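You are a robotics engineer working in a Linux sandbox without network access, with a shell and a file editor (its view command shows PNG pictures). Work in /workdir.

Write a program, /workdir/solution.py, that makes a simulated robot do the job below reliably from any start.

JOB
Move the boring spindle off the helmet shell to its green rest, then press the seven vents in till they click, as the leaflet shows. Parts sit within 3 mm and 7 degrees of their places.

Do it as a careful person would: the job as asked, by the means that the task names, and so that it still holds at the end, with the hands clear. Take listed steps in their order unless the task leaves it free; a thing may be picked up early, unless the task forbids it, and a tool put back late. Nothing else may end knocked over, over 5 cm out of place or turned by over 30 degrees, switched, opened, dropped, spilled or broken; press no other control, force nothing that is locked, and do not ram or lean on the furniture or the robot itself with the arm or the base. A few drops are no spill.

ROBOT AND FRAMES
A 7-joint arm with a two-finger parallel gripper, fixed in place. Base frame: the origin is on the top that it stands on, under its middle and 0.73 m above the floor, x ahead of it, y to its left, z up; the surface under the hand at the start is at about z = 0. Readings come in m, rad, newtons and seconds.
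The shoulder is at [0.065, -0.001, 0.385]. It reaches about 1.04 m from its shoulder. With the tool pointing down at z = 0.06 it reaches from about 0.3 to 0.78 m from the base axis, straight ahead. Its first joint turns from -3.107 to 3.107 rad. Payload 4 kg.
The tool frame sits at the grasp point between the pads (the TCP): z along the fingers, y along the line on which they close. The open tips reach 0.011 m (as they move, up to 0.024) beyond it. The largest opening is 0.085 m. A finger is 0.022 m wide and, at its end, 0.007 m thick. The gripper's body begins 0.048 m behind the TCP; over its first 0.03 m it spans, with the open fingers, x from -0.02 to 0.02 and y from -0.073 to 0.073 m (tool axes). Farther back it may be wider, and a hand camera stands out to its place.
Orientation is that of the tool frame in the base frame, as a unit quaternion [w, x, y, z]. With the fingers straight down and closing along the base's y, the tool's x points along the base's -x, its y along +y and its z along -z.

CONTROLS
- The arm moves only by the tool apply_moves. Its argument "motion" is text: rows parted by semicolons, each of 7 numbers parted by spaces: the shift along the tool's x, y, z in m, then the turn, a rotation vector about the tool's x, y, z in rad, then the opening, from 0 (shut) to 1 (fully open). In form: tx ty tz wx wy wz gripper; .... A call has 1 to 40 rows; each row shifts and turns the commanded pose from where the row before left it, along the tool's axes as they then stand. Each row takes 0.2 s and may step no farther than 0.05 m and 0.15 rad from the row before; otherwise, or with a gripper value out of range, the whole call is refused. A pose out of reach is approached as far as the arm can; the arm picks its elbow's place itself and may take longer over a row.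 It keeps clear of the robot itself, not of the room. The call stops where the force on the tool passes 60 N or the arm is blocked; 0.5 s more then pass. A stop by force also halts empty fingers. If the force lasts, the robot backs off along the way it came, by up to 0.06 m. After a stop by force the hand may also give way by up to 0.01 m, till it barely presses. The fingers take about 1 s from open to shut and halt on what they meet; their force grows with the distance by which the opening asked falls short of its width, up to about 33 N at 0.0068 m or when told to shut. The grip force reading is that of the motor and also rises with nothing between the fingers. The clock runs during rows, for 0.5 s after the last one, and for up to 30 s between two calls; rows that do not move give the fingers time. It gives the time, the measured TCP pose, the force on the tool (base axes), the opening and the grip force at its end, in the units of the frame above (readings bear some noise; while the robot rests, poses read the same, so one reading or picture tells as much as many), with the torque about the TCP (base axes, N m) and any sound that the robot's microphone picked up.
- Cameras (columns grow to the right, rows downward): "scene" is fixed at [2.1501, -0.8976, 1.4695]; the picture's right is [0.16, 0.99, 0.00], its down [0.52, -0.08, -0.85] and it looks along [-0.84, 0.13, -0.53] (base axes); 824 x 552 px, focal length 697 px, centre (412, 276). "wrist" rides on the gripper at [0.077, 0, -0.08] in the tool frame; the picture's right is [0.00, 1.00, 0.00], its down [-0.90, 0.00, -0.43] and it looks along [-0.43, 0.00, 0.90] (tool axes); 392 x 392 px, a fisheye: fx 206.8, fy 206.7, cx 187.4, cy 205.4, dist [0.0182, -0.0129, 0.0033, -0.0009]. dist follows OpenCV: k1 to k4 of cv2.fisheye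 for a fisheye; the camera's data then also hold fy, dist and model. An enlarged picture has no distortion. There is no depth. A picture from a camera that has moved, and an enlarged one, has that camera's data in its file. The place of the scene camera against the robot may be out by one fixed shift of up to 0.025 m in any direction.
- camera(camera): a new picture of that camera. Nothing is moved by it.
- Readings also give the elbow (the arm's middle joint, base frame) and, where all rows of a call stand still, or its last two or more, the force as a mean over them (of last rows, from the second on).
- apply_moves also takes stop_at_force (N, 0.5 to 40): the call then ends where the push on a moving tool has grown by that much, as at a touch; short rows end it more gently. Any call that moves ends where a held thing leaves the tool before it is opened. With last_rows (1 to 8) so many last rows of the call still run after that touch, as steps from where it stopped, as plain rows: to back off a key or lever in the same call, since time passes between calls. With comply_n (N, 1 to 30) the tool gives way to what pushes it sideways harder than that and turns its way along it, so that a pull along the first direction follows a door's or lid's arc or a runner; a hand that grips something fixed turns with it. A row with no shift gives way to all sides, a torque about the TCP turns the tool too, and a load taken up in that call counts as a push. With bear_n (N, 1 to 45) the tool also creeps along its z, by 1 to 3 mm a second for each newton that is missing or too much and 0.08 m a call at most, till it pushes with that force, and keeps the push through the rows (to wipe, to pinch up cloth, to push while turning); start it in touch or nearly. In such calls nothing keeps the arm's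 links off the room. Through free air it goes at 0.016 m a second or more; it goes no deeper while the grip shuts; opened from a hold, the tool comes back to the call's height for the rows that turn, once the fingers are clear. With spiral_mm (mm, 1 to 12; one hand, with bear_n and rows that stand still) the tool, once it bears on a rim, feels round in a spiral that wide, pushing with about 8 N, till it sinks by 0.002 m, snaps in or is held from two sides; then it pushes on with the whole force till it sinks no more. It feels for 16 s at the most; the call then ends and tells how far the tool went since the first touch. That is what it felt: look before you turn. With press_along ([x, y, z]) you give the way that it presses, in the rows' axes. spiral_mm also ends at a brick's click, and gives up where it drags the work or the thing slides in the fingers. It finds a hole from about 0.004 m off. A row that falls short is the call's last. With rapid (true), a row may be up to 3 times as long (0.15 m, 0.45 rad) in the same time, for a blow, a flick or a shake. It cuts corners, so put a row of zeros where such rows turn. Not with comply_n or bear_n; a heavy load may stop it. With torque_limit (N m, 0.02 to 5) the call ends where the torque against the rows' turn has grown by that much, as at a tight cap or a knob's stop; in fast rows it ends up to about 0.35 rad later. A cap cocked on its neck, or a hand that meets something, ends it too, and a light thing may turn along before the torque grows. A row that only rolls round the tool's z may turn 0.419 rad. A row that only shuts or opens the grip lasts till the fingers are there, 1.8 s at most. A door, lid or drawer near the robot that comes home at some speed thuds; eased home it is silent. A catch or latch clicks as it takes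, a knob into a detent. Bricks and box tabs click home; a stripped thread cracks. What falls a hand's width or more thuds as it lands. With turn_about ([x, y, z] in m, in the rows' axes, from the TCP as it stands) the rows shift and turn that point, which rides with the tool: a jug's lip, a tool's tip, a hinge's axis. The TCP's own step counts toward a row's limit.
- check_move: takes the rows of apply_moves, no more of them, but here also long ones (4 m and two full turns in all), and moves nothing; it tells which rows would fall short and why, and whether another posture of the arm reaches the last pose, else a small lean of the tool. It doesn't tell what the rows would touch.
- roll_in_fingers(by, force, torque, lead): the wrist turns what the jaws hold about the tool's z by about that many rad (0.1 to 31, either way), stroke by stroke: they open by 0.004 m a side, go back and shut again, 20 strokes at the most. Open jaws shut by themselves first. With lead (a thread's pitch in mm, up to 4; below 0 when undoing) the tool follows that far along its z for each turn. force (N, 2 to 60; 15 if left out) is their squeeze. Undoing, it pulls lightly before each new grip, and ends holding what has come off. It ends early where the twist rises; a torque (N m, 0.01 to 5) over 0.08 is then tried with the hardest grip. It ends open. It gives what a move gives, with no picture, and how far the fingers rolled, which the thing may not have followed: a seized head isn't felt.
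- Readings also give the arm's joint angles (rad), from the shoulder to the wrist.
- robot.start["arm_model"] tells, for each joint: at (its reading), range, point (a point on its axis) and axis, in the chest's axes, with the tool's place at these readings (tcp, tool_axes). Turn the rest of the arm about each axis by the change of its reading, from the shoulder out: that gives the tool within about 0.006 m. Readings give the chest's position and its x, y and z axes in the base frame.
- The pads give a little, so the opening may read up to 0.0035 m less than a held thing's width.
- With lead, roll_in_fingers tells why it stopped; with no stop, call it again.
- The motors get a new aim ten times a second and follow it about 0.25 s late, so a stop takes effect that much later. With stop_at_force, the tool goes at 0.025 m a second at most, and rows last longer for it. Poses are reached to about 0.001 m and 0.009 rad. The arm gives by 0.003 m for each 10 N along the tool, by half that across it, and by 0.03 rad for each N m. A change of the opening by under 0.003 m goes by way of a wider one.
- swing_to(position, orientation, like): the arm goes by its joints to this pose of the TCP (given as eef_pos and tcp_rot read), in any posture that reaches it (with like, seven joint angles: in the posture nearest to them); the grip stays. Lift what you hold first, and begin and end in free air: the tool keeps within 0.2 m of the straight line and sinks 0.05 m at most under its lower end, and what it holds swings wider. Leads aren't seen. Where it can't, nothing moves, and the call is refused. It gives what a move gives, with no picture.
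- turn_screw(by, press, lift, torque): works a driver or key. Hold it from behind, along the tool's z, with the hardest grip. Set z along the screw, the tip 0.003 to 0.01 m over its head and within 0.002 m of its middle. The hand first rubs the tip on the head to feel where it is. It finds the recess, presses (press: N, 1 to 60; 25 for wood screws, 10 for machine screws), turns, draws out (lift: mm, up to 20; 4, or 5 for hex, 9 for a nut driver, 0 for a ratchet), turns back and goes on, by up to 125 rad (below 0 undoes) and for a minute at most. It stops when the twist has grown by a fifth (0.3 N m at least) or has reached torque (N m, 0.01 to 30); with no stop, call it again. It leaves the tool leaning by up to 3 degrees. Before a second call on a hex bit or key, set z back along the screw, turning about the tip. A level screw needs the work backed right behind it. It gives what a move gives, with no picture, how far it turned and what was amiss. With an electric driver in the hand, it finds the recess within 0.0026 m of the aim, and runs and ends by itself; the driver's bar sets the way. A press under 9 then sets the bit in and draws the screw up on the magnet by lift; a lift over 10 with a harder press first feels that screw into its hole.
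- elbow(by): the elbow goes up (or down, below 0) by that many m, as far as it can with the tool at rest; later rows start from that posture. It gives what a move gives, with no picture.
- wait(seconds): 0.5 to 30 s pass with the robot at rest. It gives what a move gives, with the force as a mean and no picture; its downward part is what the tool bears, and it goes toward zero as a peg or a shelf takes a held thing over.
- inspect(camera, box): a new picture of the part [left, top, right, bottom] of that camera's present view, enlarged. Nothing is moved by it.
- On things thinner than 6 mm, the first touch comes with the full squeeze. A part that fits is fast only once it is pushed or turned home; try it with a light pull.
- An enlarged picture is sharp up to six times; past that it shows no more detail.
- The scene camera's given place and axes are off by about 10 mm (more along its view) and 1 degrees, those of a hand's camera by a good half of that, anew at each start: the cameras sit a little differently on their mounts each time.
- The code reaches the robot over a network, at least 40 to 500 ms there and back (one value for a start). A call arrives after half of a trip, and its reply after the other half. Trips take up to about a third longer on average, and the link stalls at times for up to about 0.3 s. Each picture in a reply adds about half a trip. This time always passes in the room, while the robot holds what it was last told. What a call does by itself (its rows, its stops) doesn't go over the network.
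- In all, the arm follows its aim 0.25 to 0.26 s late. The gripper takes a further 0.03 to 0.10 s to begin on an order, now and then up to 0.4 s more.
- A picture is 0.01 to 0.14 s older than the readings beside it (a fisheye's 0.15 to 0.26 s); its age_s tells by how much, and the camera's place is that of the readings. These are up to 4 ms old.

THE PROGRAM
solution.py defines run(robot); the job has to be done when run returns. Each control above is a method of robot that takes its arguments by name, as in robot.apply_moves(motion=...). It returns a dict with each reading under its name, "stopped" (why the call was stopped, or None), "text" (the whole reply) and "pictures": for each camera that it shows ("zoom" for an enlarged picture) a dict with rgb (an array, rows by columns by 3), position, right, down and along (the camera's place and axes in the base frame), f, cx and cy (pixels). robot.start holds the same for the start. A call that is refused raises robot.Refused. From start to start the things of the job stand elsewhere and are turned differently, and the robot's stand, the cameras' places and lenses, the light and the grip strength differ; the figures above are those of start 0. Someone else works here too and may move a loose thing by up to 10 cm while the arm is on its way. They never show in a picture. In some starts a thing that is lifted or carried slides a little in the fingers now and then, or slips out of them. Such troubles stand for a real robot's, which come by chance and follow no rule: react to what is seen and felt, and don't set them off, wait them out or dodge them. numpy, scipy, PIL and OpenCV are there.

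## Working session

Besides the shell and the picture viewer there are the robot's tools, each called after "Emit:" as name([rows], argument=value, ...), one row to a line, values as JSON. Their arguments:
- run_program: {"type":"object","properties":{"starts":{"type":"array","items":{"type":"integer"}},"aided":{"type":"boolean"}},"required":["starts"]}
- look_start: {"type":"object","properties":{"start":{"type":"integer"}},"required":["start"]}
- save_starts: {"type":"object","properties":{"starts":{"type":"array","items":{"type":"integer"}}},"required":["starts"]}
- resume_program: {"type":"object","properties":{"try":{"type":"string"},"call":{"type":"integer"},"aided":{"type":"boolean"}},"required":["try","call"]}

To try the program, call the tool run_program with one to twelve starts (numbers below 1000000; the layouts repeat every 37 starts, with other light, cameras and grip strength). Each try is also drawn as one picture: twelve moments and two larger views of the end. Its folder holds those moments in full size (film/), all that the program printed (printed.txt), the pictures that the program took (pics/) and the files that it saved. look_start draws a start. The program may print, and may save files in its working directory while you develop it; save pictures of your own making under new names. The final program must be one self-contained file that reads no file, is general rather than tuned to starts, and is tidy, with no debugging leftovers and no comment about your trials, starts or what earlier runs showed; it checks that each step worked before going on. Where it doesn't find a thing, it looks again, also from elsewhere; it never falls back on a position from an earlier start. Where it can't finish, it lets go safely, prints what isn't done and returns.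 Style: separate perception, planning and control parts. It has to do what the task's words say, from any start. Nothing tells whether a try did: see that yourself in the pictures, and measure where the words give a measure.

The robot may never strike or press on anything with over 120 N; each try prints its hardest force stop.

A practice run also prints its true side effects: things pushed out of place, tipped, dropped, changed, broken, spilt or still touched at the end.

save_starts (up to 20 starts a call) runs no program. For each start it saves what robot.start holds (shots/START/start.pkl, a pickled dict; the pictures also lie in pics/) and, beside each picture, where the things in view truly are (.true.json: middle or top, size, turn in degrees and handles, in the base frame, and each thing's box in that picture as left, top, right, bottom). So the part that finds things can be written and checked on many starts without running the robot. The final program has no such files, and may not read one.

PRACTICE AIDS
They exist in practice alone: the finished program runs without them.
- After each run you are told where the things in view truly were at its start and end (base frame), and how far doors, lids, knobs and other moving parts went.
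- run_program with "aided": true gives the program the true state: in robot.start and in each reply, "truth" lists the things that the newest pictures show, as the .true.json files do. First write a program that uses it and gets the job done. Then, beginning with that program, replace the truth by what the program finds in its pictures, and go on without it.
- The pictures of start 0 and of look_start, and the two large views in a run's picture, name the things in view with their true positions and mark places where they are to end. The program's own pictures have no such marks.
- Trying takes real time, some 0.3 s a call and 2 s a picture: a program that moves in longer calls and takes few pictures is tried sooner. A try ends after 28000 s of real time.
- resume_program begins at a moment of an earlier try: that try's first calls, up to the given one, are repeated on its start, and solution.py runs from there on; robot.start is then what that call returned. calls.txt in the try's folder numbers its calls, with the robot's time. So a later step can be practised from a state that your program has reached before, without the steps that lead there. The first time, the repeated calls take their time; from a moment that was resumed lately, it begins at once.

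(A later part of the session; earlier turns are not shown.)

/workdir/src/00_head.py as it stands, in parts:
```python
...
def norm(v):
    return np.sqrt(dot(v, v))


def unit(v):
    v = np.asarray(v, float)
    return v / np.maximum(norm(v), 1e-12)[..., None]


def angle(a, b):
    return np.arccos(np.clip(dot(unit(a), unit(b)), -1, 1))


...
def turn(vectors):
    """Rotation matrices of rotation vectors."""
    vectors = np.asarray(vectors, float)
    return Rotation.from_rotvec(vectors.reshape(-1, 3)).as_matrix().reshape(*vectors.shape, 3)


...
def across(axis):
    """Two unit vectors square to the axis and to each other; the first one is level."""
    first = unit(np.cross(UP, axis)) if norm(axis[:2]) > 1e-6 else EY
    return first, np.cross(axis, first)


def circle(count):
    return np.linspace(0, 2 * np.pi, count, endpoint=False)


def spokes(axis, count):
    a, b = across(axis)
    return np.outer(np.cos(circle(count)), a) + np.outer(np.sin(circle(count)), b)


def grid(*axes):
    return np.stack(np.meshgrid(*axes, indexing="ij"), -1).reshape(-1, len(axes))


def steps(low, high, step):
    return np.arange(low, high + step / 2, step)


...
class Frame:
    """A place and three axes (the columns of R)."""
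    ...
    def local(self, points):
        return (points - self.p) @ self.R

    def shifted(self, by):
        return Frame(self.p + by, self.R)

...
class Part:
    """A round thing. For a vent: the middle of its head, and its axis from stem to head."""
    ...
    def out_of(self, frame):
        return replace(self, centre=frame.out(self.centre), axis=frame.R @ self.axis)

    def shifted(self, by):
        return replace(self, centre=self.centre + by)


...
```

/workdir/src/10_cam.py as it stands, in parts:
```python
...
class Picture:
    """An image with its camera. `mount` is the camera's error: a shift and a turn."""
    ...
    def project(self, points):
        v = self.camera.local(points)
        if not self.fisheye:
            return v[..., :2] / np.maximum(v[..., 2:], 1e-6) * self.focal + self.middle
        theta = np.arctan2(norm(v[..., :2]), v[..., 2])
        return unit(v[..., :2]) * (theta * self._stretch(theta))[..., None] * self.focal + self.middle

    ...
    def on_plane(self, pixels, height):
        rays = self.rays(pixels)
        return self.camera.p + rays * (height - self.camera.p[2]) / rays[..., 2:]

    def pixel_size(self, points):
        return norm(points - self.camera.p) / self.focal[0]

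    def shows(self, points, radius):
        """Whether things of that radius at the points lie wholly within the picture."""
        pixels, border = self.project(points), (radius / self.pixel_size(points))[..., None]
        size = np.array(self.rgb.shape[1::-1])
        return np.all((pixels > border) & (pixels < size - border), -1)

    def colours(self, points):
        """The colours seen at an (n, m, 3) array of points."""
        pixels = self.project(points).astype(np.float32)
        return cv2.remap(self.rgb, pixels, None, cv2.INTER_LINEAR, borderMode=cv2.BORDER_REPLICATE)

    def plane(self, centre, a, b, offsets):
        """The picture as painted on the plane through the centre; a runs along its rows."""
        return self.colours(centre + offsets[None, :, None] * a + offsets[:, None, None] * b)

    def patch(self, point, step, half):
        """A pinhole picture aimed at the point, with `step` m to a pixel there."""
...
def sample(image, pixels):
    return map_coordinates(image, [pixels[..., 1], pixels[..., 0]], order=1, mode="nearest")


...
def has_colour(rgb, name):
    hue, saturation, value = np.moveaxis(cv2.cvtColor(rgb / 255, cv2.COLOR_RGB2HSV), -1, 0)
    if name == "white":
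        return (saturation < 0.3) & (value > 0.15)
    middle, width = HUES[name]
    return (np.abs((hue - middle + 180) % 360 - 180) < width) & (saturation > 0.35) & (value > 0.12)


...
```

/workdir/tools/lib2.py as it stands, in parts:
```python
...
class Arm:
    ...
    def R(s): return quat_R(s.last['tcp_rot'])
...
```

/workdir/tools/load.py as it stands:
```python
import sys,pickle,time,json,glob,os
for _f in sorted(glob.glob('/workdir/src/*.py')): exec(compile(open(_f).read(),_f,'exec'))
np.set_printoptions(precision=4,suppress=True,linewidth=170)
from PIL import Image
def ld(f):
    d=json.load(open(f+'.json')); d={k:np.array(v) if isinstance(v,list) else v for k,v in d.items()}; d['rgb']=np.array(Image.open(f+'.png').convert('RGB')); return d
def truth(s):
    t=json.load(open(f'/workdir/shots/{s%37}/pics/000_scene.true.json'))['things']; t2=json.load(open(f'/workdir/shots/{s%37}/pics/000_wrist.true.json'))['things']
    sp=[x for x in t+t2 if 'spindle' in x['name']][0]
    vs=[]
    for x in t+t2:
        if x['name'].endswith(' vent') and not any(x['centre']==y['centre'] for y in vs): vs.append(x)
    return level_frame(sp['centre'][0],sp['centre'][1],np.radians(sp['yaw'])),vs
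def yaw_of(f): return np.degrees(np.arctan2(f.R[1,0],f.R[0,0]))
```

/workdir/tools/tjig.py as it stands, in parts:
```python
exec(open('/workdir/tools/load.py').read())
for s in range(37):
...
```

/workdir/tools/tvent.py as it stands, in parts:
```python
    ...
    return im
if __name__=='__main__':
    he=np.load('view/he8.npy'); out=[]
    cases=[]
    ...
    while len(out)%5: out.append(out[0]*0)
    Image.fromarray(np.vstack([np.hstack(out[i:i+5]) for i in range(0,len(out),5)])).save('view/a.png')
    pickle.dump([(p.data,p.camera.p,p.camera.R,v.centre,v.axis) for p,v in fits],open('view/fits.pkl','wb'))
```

```bash
cd /workdir; cat > src/11_calib.py <<'EOF'
@dataclass
class Survey:
    """What is known of the fixed things: the jig's frame, the camera's mounting error, and how
    far the two racks and the rest stand from their drawn places."""
    jig: Frame
    mount: np.ndarray
    offsets: np.ndarray

    def discs(self):
        """The round marks that the camera is calibrated on, and their radii."""
        marks = [(collar, COLLAR_RADIUS) for collar in COLLARS[1:]]
        for holes, offset in zip(RACKS, self.offsets):
            marks += [(Part(hole + [*offset, 0], UP), RACK_HOLE_RADIUS) for hole in holes]
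        marks.append((Part(REST_TOP + [*self.offsets[2], 0], UP, "rest"), REST_RADIUS))
        return [(mark.out_of(self.jig), radius) for mark, radius in marks]

    def rest(self):
        return self.discs()[-1][0].centre


def sight_disc(picture, disc, radius, reach):
    """The pixel of the middle of a dark or green disc that is within `reach` of its place."""
    step, band = 0.0004, np.clip(reach / 5, 0.001, 0.003)
    a, b = across(disc.axis)
    n, m = int(reach / step), int((radius + 2 * band) / step)
    rgb = np.log(picture.plane(disc.centre, a, b, np.arange(-n - m, n + m + 1) * step) + 20)
    shade = rgb[..., 0] - rgb[..., 1] if disc.colour == "rest" else rgb.mean(-1)
    offsets = np.arange(-m, m + 1) * step
    beyond = (np.hypot(*np.meshgrid(offsets, offsets)) - radius) / band
    kernel = beyond * np.exp(-beyond ** 2)
    kernel /= np.where(kernel > 0, kernel[kernel > 0].sum(), -kernel[kernel < 0].sum())
    contrast = cv2.matchTemplate(shade, kernel.astype(np.float32), cv2.TM_CCORR)
    _, top, _, (u, v) = cv2.minMaxLoc(contrast)
    if top < 0.12 or not (0 < u < 2 * n and 0 < v < 2 * n):
        return None
    du, dv = ((high - low) / (2 * (2 * top - low - high) + 1e-9) for low, high in
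              (contrast[v, [u - 1, u + 1]], contrast[[v - 1, v + 1], u]))
    return picture.project(disc.centre + step * ((u - n + du) * a + (v - n + dv) * b))


def adjust(survey, views, reach, tolerance):
    """Sight the discs in the views (picture data, which discs are unhidden in it) and fit the
    survey to them. Returns the new survey and the misses of the sightings."""
    sightings = []
    for data, unhidden in views:
        picture = Picture(data, survey.mount)
        for index, (disc, radius) in enumerate(survey.discs()):
            facing = angle(disc.axis, picture.camera.p - disc.centre) < 0.85
            if unhidden[index] and facing and picture.shows(disc.centre, radius + 0.004):
                pixel = sight_disc(picture, disc, radius, reach)
                if pixel is not None:
                    sightings.append((index, picture.given.p, picture.given.R,
                                      picture.rays(pixel) @ picture.camera.R))
    if len(sightings) < 12:
        return survey, np.full(1, np.inf)
    index, eyes, axes, rays = (np.array(column) for column in zip(*sightings))

    def unpack(x):
        return Survey(Frame(survey.jig.p + [*x[:2], 0], turn(UP * x[2]) @ survey.jig.R),
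                      x[3:9], x[9:].reshape(3, 2))

    def misses(x):
        guess = unpack(x)
        points = np.array([disc.centre for disc, _ in guess.discs()])[index]
        seen = np.einsum("ni,nij->nj", points - eyes, axes) - guess.mount[:3]
        return np.cross(seen @ turn(guess.mount[3:]), rays)

    spread = np.r_[[0.008] * 3, [0.015] * 3, [0.002] * 6]
    fit = least_squares(lambda x: np.r_[misses(x).ravel() / tolerance, 0.3 * x[3:] / spread],
                        np.r_[0, 0, 0, survey.mount, survey.offsets.ravel()],
                        loss="cauchy", x_scale=0.01)
    return unpack(fit.x), norm(misses(fit.x))


def calibrate(survey, views):
    for reach, tolerance in ((0.024, 0.004), (0.010, 0.0015), (0.004, 0.0005), (0.003, 0.0004)):
        survey, misses = adjust(survey, views, reach, tolerance)
    return survey, misses


class GripWatch:
    """Follows the spindle's front face in the fingers, from its look when it was gripped."""

    def __init__(self, picture, tool):
        points = grid([SPINDLE_WIDTH / 2], steps(-0.021, 0.021, 0.001), steps(-0.02, 0.055, 0.001))
        self.points = points.reshape(43, -1, 3)
        self.first = self._face(picture, tool, 0.0)

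    def _face(self, picture, frame, blur):
        face = np.log(picture.colours(frame.out(self.points)) + 20)
        face = cv2.GaussianBlur(face, (0, 0), 0.7 + blur) - cv2.GaussianBlur(face, (0, 0), 10)
        return unit(face.ravel())

    def slip(self, picture, tool):
        """Where the spindle's grip point now is in the tool frame, and how sure that is."""
        def moved(x):
            return Frame(np.array([x[0], 0, x[1]]) * 0.001, turn(EY * x[2] * 0.02))

        def unlikeness(x):
            frame = moved(x)
            return -self.first @ self._face(picture, Frame(tool.out(frame.p), tool.R @ frame.R), 0.0)

        guesses = sorted(grid(steps(-4, 4, 4), steps(-3, 30, 3), steps(-8, 8, 4)), key=unlikeness)
        best = min((minimize(unlikeness, x, method="Nelder-Mead",
                             options=dict(initial_simplex=x + np.eye(4, 3), xatol=0.03))
                    for x in guesses[:4]), key=lambda fit: fit.fun)
        return moved(best.x), -best.fun


EOF
cat > src/12_vent.py <<'EOF'
def hidden_by_cylinder(points, eye, radius, low, high):
    """Whether a cylinder on the z axis lies between the points and the eye."""
    ray = eye - points
    rise = np.where(np.abs(ray[:, 2]) < 1e-9, 1e-9, ray[:, 2])
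    t0, t1 = np.sort([(low - points[:, 2]) / rise, (high - points[:, 2]) / rise], axis=0)
    t0 = np.maximum(t0, 0)
    t = np.clip(-dot(points[:, :2], ray[:, :2]) / (dot(ray[:, :2], ray[:, :2]) + 1e-12), t0, t1)
    return (t1 > t0) & (norm(points[:, :2] + ray[:, :2] * t[:, None]) < radius)


def vent_outline():
    """Points on the vent's circular edges in its own frame: their tangents, the normals of
    the two faces that meet there, and how clearly each edge shows."""
    profile = np.r_[[(0, VENT_PROFILE[0, 1])], VENT_PROFILE, [(0, HEAD_HALF)]]
    faces = unit(np.diff(profile, axis=0))[:, ::-1] * [1, -1]
    edges = [(*corner, faces[i], faces[i + 1], 1.0) for i, corner in enumerate(VENT_PROFILE)]
    edges[2] = (*VENT_PROFILE[2], faces[3], faces[3], 0.3)
    edges += [(r, HEAD_HALF, faces[-1], faces[-1], 1.0) for r in VENT_TARGET_RINGS]
    parts = []
    for r, h, face_a, face_b, weight in edges:
        out = spokes(UP, int(r * 5000))
        parts.append((out * r + UP * h, np.cross(UP, out), out * face_a[0] + UP * face_a[1],
                      out * face_b[0] + UP * face_b[1], np.full(len(out), weight)))
    return [np.concatenate(column) for column in zip(*parts)]


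VENT_OUTLINE = vent_outline()


def vent_edges(vent, eye):
    """Points, tangents and weights of the edges of a vent that are seen from the eye."""
    frame = Frame(vent.centre, np.c_[(*across(vent.axis), vent.axis)])
    eye = frame.local(eye)
    points, tangents, face_a, face_b, weights = VENT_OUTLINE
    sight = unit(eye - points)
    seen = np.maximum(dot(sight, face_a), dot(sight, face_b)) > 0.03
    points, tangents, weights = points[seen], tangents[seen], weights[seen]
    for (radius, low), (_, high) in (VENT_PROFILE[1:3], VENT_PROFILE[3:5]):
        if norm(eye[:2]) > 2 * radius:
            graze = np.arccos(radius / norm(eye[:2]))
            for bearing in np.arctan2(eye[1], eye[0]) + np.array([graze, -graze]):
                side = grid([radius * np.cos(bearing)], [radius * np.sin(bearing)],
                            np.linspace(low, high, 10)[1:-1])
                points, tangents = np.r_[points, side], np.r_[tangents, np.tile(UP, (8, 1))]
                weights = np.r_[weights, np.ones(8)]
    on_stem = (norm(points[:, :2]) < STEM_RADIUS + 1e-4) & (points[:, 2] < 0)
    seen = ~(on_stem & hidden_by_cylinder(points, eye, HEAD_RADIUS, 1e-4 - HEAD_HALF, 0.005))
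    seen &= ~hidden_by_cylinder(points, eye, STEM_RADIUS - 2e-4, VENT_PROFILE[1, 1], -HEAD_HALF)
    return frame.out(points[seen]), tangents[seen] @ frame.R.T, weights[seen]


class EdgeMap:
    """The strength and direction of the colour edges of a patch."""

    def __init__(self, patch, blur, spread):
        self.patch = patch
        image = cv2.GaussianBlur(np.log(patch.rgb + 30), (0, 0), blur)
        gx, gy = (cv2.Sobel(image, cv2.CV_32F, *order, scale=0.125) for order in ((1, 0), (0, 1)))
        tensor = np.dstack([dot(gx, gx) - dot(gy, gy), 2 * dot(gx, gy), dot(gx, gx) + dot(gy, gy)])
        self.tensor = cv2.GaussianBlur(tensor, (0, 0), 0.5)
        floor = max(0.02 ** 2, 4 * np.median(self.tensor[..., 2]))
        self.direction = cv2.GaussianBlur(self.tensor[..., :2] / (self.tensor[..., 2:] + floor),
                                          (0, 0), spread)

    def outline(self, vent):
        """The vent's edges in the patch: points, pixels, normals, doubled normals, weights."""
        points, tangents, weights = vent_edges(vent, self.patch.camera.p)
        pixels = self.patch.project(points)
        along = self.patch.project(points + tangents * 1e-4) - pixels
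        normals = unit(along)[:, ::-1] * [1, -1]
        doubled = np.c_[normals[:, 0] ** 2 - normals[:, 1] ** 2, 2 * normals[:, 0] * normals[:, 1]]
        weights = weights * norm(along)
        return points, pixels, normals, doubled, weights / weights.sum()

    def score(self, vent):
        """From 0 (chance) to 1: how well the picture's edges follow the vent's."""
        _, pixels, _, doubled, weights = self.outline(vent)
        return float(sum(weights @ (sample(self.direction[..., k], pixels) * doubled[:, k])
                         for k in (0, 1)))

    def slide(self, vent, reach, count=1):
        """The vent shifted across the view, by `reach` at most, to where it fits best."""
        _, pixels, _, doubled, weights = self.outline(vent)
        step = self.patch.pixel_size(vent.centre)
        n = int(reach / step)
        pixels = np.round(pixels).astype(int)
        low, size = pixels.min(0), np.ptp(pixels, axis=0) + 1
        template = np.zeros((size[1], size[0], 2), np.float32)
        np.add.at(template, tuple((pixels - low).T[::-1]), doubled * weights[:, None])
        window = cv2.warpAffine(self.direction, np.c_[np.eye(2), n - low], size + 2 * n)
        scores = cv2.matchTemplate(window, template, cv2.TM_CCORR)
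        peaks = np.argwhere(scores == maximum_filter(scores, int(0.03 / step)))
        peaks = peaks[np.argsort(-scores[tuple(peaks.T)])[:count]]
        return [replace(vent.shifted(self.patch.camera.R[:, :2] @ (peak[::-1] - n) * step),
                        score=scores[tuple(peak)]) for peak in peaks]

    def settle(self, vent, reaches):
        """Draw the vent's edges onto the nearest ones of the picture."""
        ways = np.diag([0.001] * 3 + [0.1] * 3)
        for reach in reaches:
            points, pixels, normals, doubled, weights = self.outline(vent)
            offsets = np.linspace(-reach, reach, 21)
            line = pixels[:, None] + normals[:, None] * offsets[:, None]
            strength = sum(sample(self.tensor[..., k], line) * doubled[:, k, None] for k in (0, 1))
            strength = np.sqrt(np.maximum(strength, 0))
            peaks = (strength[:, 1:-1] >= strength[:, :-2]) & (strength[:, 1:-1] > strength[:, 2:])
            merit = peaks * np.sqrt(strength[:, 1:-1]) * np.exp(-(offsets[1:-1] / reach) ** 2)
            best, rows = merit.argmax(1) + 1, np.arange(len(pixels))
            before, top, after = (strength[rows, best + k] for k in (-1, 0, 1))
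            found = peaks[rows, best - 1]
            bend = np.where(found, 2 * top - before - after, 1) + 1e-9
            miss = offsets[best] + 0.05 * reach * (after - before) / bend
            weights = weights * found * top ** 2 / (top ** 2 + 0.015 ** 2)
            moves = [way[:3] + np.cross(way[3:], points - vent.centre) for way in ways]
            slopes = np.array([dot(self.patch.project(points + move * 1e-3) - pixels, normals)
                               for move in moves]).T * 1e3
            change = np.zeros(6)
            for _ in range(4):
                trust = weights / (1 + ((miss - slopes @ change) / (0.3 * reach)) ** 2)
                normal = slopes.T @ (slopes * trust[:, None]) + 0.002 * np.eye(6)
                change = np.linalg.solve(normal, slopes.T @ (miss * trust))
            change = change @ ways
            vent = replace(vent.shifted(change[:3]), axis=turn(change[3:]) @ vent.axis)
        return replace(vent, score=self.score(vent))


def fit_vent(picture, point, axes, reach):
    """The vent that fits the picture best, within `reach` of the point, starting from these axes."""
    coarse = EdgeMap(picture.patch(point, 0.0005, reach + 0.024), 0.8, 0.9)
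    rivals = []
    for vent in sorted((coarse.slide(Part(point, axis), reach)[0] for axis in axes),
                       key=lambda v: -v.score):
        if len(rivals) < 5 and all(angle(vent.axis, other.axis) > 0.3 for other in rivals):
            rivals.append(vent)
    step = np.clip(0.7 * picture.pixel_size(point), 0.00015, 0.0004)
    reaches = np.array([1.2, 1.0, 0.8, 0.6, 0.5, 0.4, 0.4]) * 1e-3 / step
    best = max((EdgeMap(picture.patch(vent.centre, step, 0.025), 1.0, 0.6).settle(vent, reaches)
                for vent in rivals), key=lambda v: v.score)
    return replace(best, colour=vent_colour(picture, best))


def vent_colour(picture, vent):
    sight = unit(vent.centre - picture.camera.p)
    rgb = picture.colours(vent.centre + np.multiply.outer(steps(0.003, 0.009, 0.002), spokes(sight, 16)))
    shares = {colour: has_colour(rgb, colour).mean() for colour in ("white", "yellow", "blue", "red")}
    colour = max(shares, key=shares.get)
    return colour if shares[colour] > 0.5 else ""


RESTING_AXES = np.r_[[UP, -UP], spokes(UP, 12)]
ALL_AXES = np.concatenate([[UP, -UP]] + [np.sin(t) * spokes(UP, int(18 * np.sin(t))) + np.cos(t) * UP
                                         for t in np.linspace(0, np.pi, 9)[1:-1]])
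SURE, LIKELY = 0.5, 0.33


def find_vents(picture, cells):
    """What may be vents at the cells (places where a vent's head could be), best first."""
    hints, left = [], cells
    while len(left):
        near = norm(left[:, None] - left) < 0.04
        best = near.sum(1).argmax()
        edges = EdgeMap(picture.patch(left[best], 0.0006, 0.075), 0.8, 0.9)
        hints += [hint for axis in RESTING_AXES for hint in edges.slide(Part(left[best], axis), 0.05, 3)]
        left = left[~near[best]]
    found = []
    for hint in sorted(hints, key=lambda v: -v.score):
        if hint.score > 0.2 and all(norm(hint.centre - other.centre) > 0.02 for other in found):
            nearest = cells[norm(cells - hint.centre).argmin()]
            point = picture.on_plane(picture.project(hint.centre), nearest[2])
            if norm(point - nearest) < 0.022 and picture.shows(point, 0.013):
                found.append(replace(hint, centre=point))
    found = [fit_vent(picture, hint.centre, ALL_AXES, 0.005) for hint in found]
    return sorted((v for v in found if v.colour and v.score > LIKELY), key=lambda v: -v.score)


EOF
cat > tools/tscan.py <<'EOF'
exec(open('/workdir/tools/load.py').read())
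def draw(pic,v,n=0.0001):
    pa=pic.patch(v.centre,n*1.6,0.02); im=np.clip(pa.rgb*(220/np.percentile(pa.rgb,98)),0,255).astype(np.uint8)
    for u in pa.project(vent_edges(v,pa.camera.p)[0]): cv2.circle(im,(int(round(u[0])),int(round(u[1]))),0,(0,255,0),-1)
    cv2.putText(im,f'{v.colour} {v.score:.2f}',(3,14),0,0.5,(255,0,255),1)
    return im
if __name__=='__main__':
  LIKELY=0.1
  he=np.load('view/he8.npy'); J,V=truth(8); out=[]
  for f in ('006_start8/pics/036_zoom','006_start8/pics/039_zoom','006_start8/pics/044_zoom','006_start8/pics/047_zoom','006_start8/pics/055_zoom','007_start8/pics/055_zoom'):
    pic=Picture(ld('runs/'+f),he)
    c=J.out(grid(steps(-.4,.44,.02),steps(-.28,.16,.02),[0.024])); l=J.local(c)
    c=c[pic.shows(c,0.013)&(norm(l[:,:2]/[.17,.15])>1)&(pic.camera.local(c)[:,2]>0)]
    t=time.time(); vs=find_vents(pic,c); print(f,len(c),pic.pixel_size(c).mean(),time.time()-t)
    for v in vs: print('   ',v); out.append(draw(pic,v))
  while len(out)%7: out.append(out[0]*0)
  Image.fromarray(np.vstack([np.hstack(out[i:i+7]) for i in range(0,len(out),7)])).save('view/a.png')
EOF
python tools/tscan.py
```

```text
< truncated: earlier output is in /tmp/bash_jobs.1000/57e9a42ff25f/stdout >
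5778889178)
    Part(centre=array([ 0.6731, -0.1402,  0.0225]), axis=array([ 0.3427, -0.8864,  0.3113]), colour='white', score=0.18022659867591248)
006_start8/pics/055_zoom 140 0.0009071881621579933 56.44020390510559
    Part(centre=array([ 0.7563, -0.1806,  0.0256]), axis=array([-0.0134, -0.0092,  0.9999]), colour='blue', score=0.8925512332459085)
    Part(centre=array([ 0.6351, -0.22  ,  0.0293]), axis=array([-0.0155, -0.0781, -0.9968]), colour='white', score=0.48888656733981906)
    Part(centre=array([ 0.6833, -0.1715,  0.0295]), axis=array([ 0.0855,  0.044 , -0.9954]), colour='white', score=0.4864007703000609)
    Part(centre=array([ 0.6894, -0.2047,  0.0249]), axis=array([-0.7153,  0.6943, -0.0793]), colour='white', score=0.47897493091135396)
    Part(centre=array([ 0.5663, -0.2008,  0.0243]), axis=array([ 0.7656, -0.6411, -0.0532]), colour='white', score=0.4515698041681588)
    Part(centre=array([ 0.6024, -0.165 ,  0.025 ]), axis=array([ 0.7078, -0.7053,  0.04  ]), colour='white', score=0.42604587179921727)
    Part(centre=array([ 0.6492, -0.0639,  0.0203]), axis=array([ 0.0242, -0.7177, -0.696 ]), colour='white', score=0.41892904159016187)
    Part(centre=array([ 0.6493, -0.0642,  0.022 ]), axis=array([ 0.0331, -0.7061, -0.7074]), colour='white', score=0.41515737992828755)
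    Part(centre=array([ 0.6493, -0.0605,  0.0297]), axis=array([0.0177, 0.6939, 0.7198]), colour='white', score=0.4140313237076918)
    Part(centre=array([ 0.6494, -0.06  ,  0.0282]), axis=array([0.0345, 0.6997, 0.7136]), colour='white', score=0.40909769477071745)
    Part(centre=array([ 0.6493, -0.0656,  0.0242]), axis=array([ 0.0332, -0.742 , -0.6696]), colour='white', score=0.40459568304319726)
    Part(centre=array([ 0.6779, -0.0507,  0.025 ]), axis=array([-0.7246,  0.6419,  0.2508]), colour='white', score=0.40203431009754975)
    Part(centre=array([ 0.6494, -0.0663,  0.0263]), axis=array([ 0.0394, -0.7391, -0.6725]), colour='white', score=0.40001608548476003)
    Part(centre=array([ 0.6686, -0.0973,  0.0222]), axis=array([ 0.6581, -0.7525, -0.0257]), colour='white', score=0.3998471901252827)
    Part(centre=array([ 0.6494, -0.0665,  0.027 ]), axis=array([ 0.0322, -0.7369, -0.6752]), colour='white', score=0.3971469341134362)
    Part(centre=array([ 0.6495, -0.0645,  0.0223]), axis=array([-0.0453, -0.6202, -0.7831]), colour='white', score=0.39708460185442607)
    Part(centre=array([ 0.6643, -0.2305,  0.0242]), axis=array([-0.8451,  0.5337, -0.0315]), colour='white', score=0.3778227008257286)
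    Part(centre=array([ 0.6222, -0.1414,  0.0241]), axis=array([ 0.5624, -0.8267,  0.0157]), colour='white', score=0.3772044620864527)
    Part(centre=array([ 0.6524, -0.2433,  0.024 ]), axis=array([-0.6761,  0.7339,  0.0655]), colour='white', score=0.375431007939528)
    Part(centre=array([ 0.7101, -0.1855,  0.0247]), axis=array([-0.802 ,  0.5962,  0.0379]), colour='white', score=0.3727035500478151)
    Part(centre=array([ 0.5836, -0.1988,  0.0261]), axis=array([-0.6258,  0.7046,  0.3345]), colour='white', score=0.3703035395485303)
    Part(centre=array([ 0.6583, -0.1246,  0.0248]), axis=array([-0.7018,  0.6452,  0.302 ]), colour='white', score=0.36031862517412694)
    Part(centre=array([ 0.6351, -0.1295,  0.0234]), axis=array([ 0.6689, -0.7349,  0.1118]), colour='white', score=0.3573210616549522)
    Part(centre=array([ 0.7087, -0.0661,  0.0232]), axis=array([-0.9747,  0.2219, -0.0287]), colour='white', score=0.34570717333597345)
    Part(centre=array([ 0.5976, -0.2198,  0.0223]), axis=array([ 0.8695, -0.4939,  0.0057]), colour='white', score=0.34335796765016335)
    Part(centre=array([0.6031, 0.0091, 0.0254]), axis=array([-0.8748, -0.4845,  0.004 ]), colour='white', score=0.33977131508035585)
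    Part(centre=array([ 0.6342, -0.1484,  0.0258]), axis=array([-0.7012,  0.5844,  0.4084]), colour='white', score=0.32845784900142544)
    Part(centre=array([ 0.6054, -0.1767,  0.024 ]), axis=array([-0.6219,  0.685 ,  0.3795]), colour='white', score=0.3273524375931742)
Still running in the background as job /tmp/bash_jobs.1000/57e9a42ff25f (pid 2070).
```

View /workdir/view/a.png

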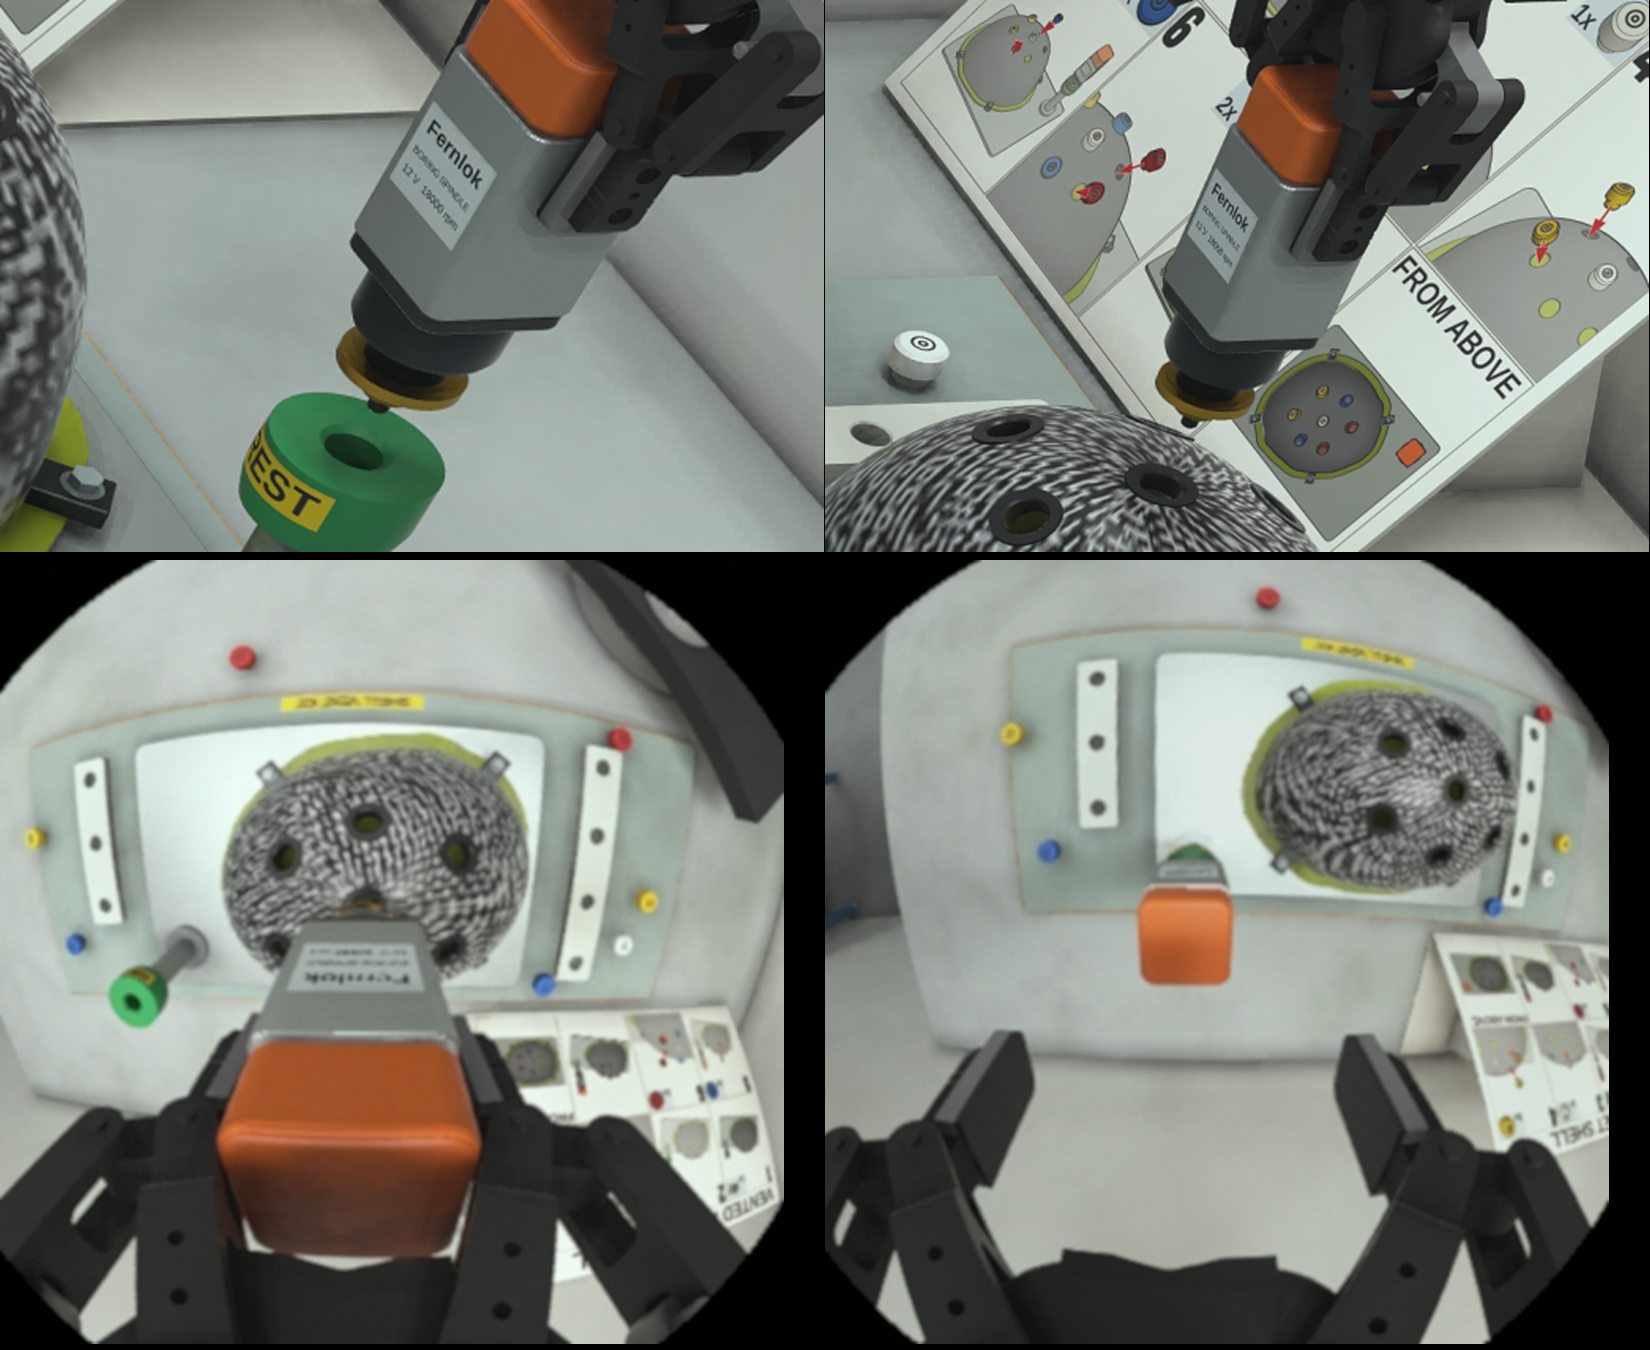

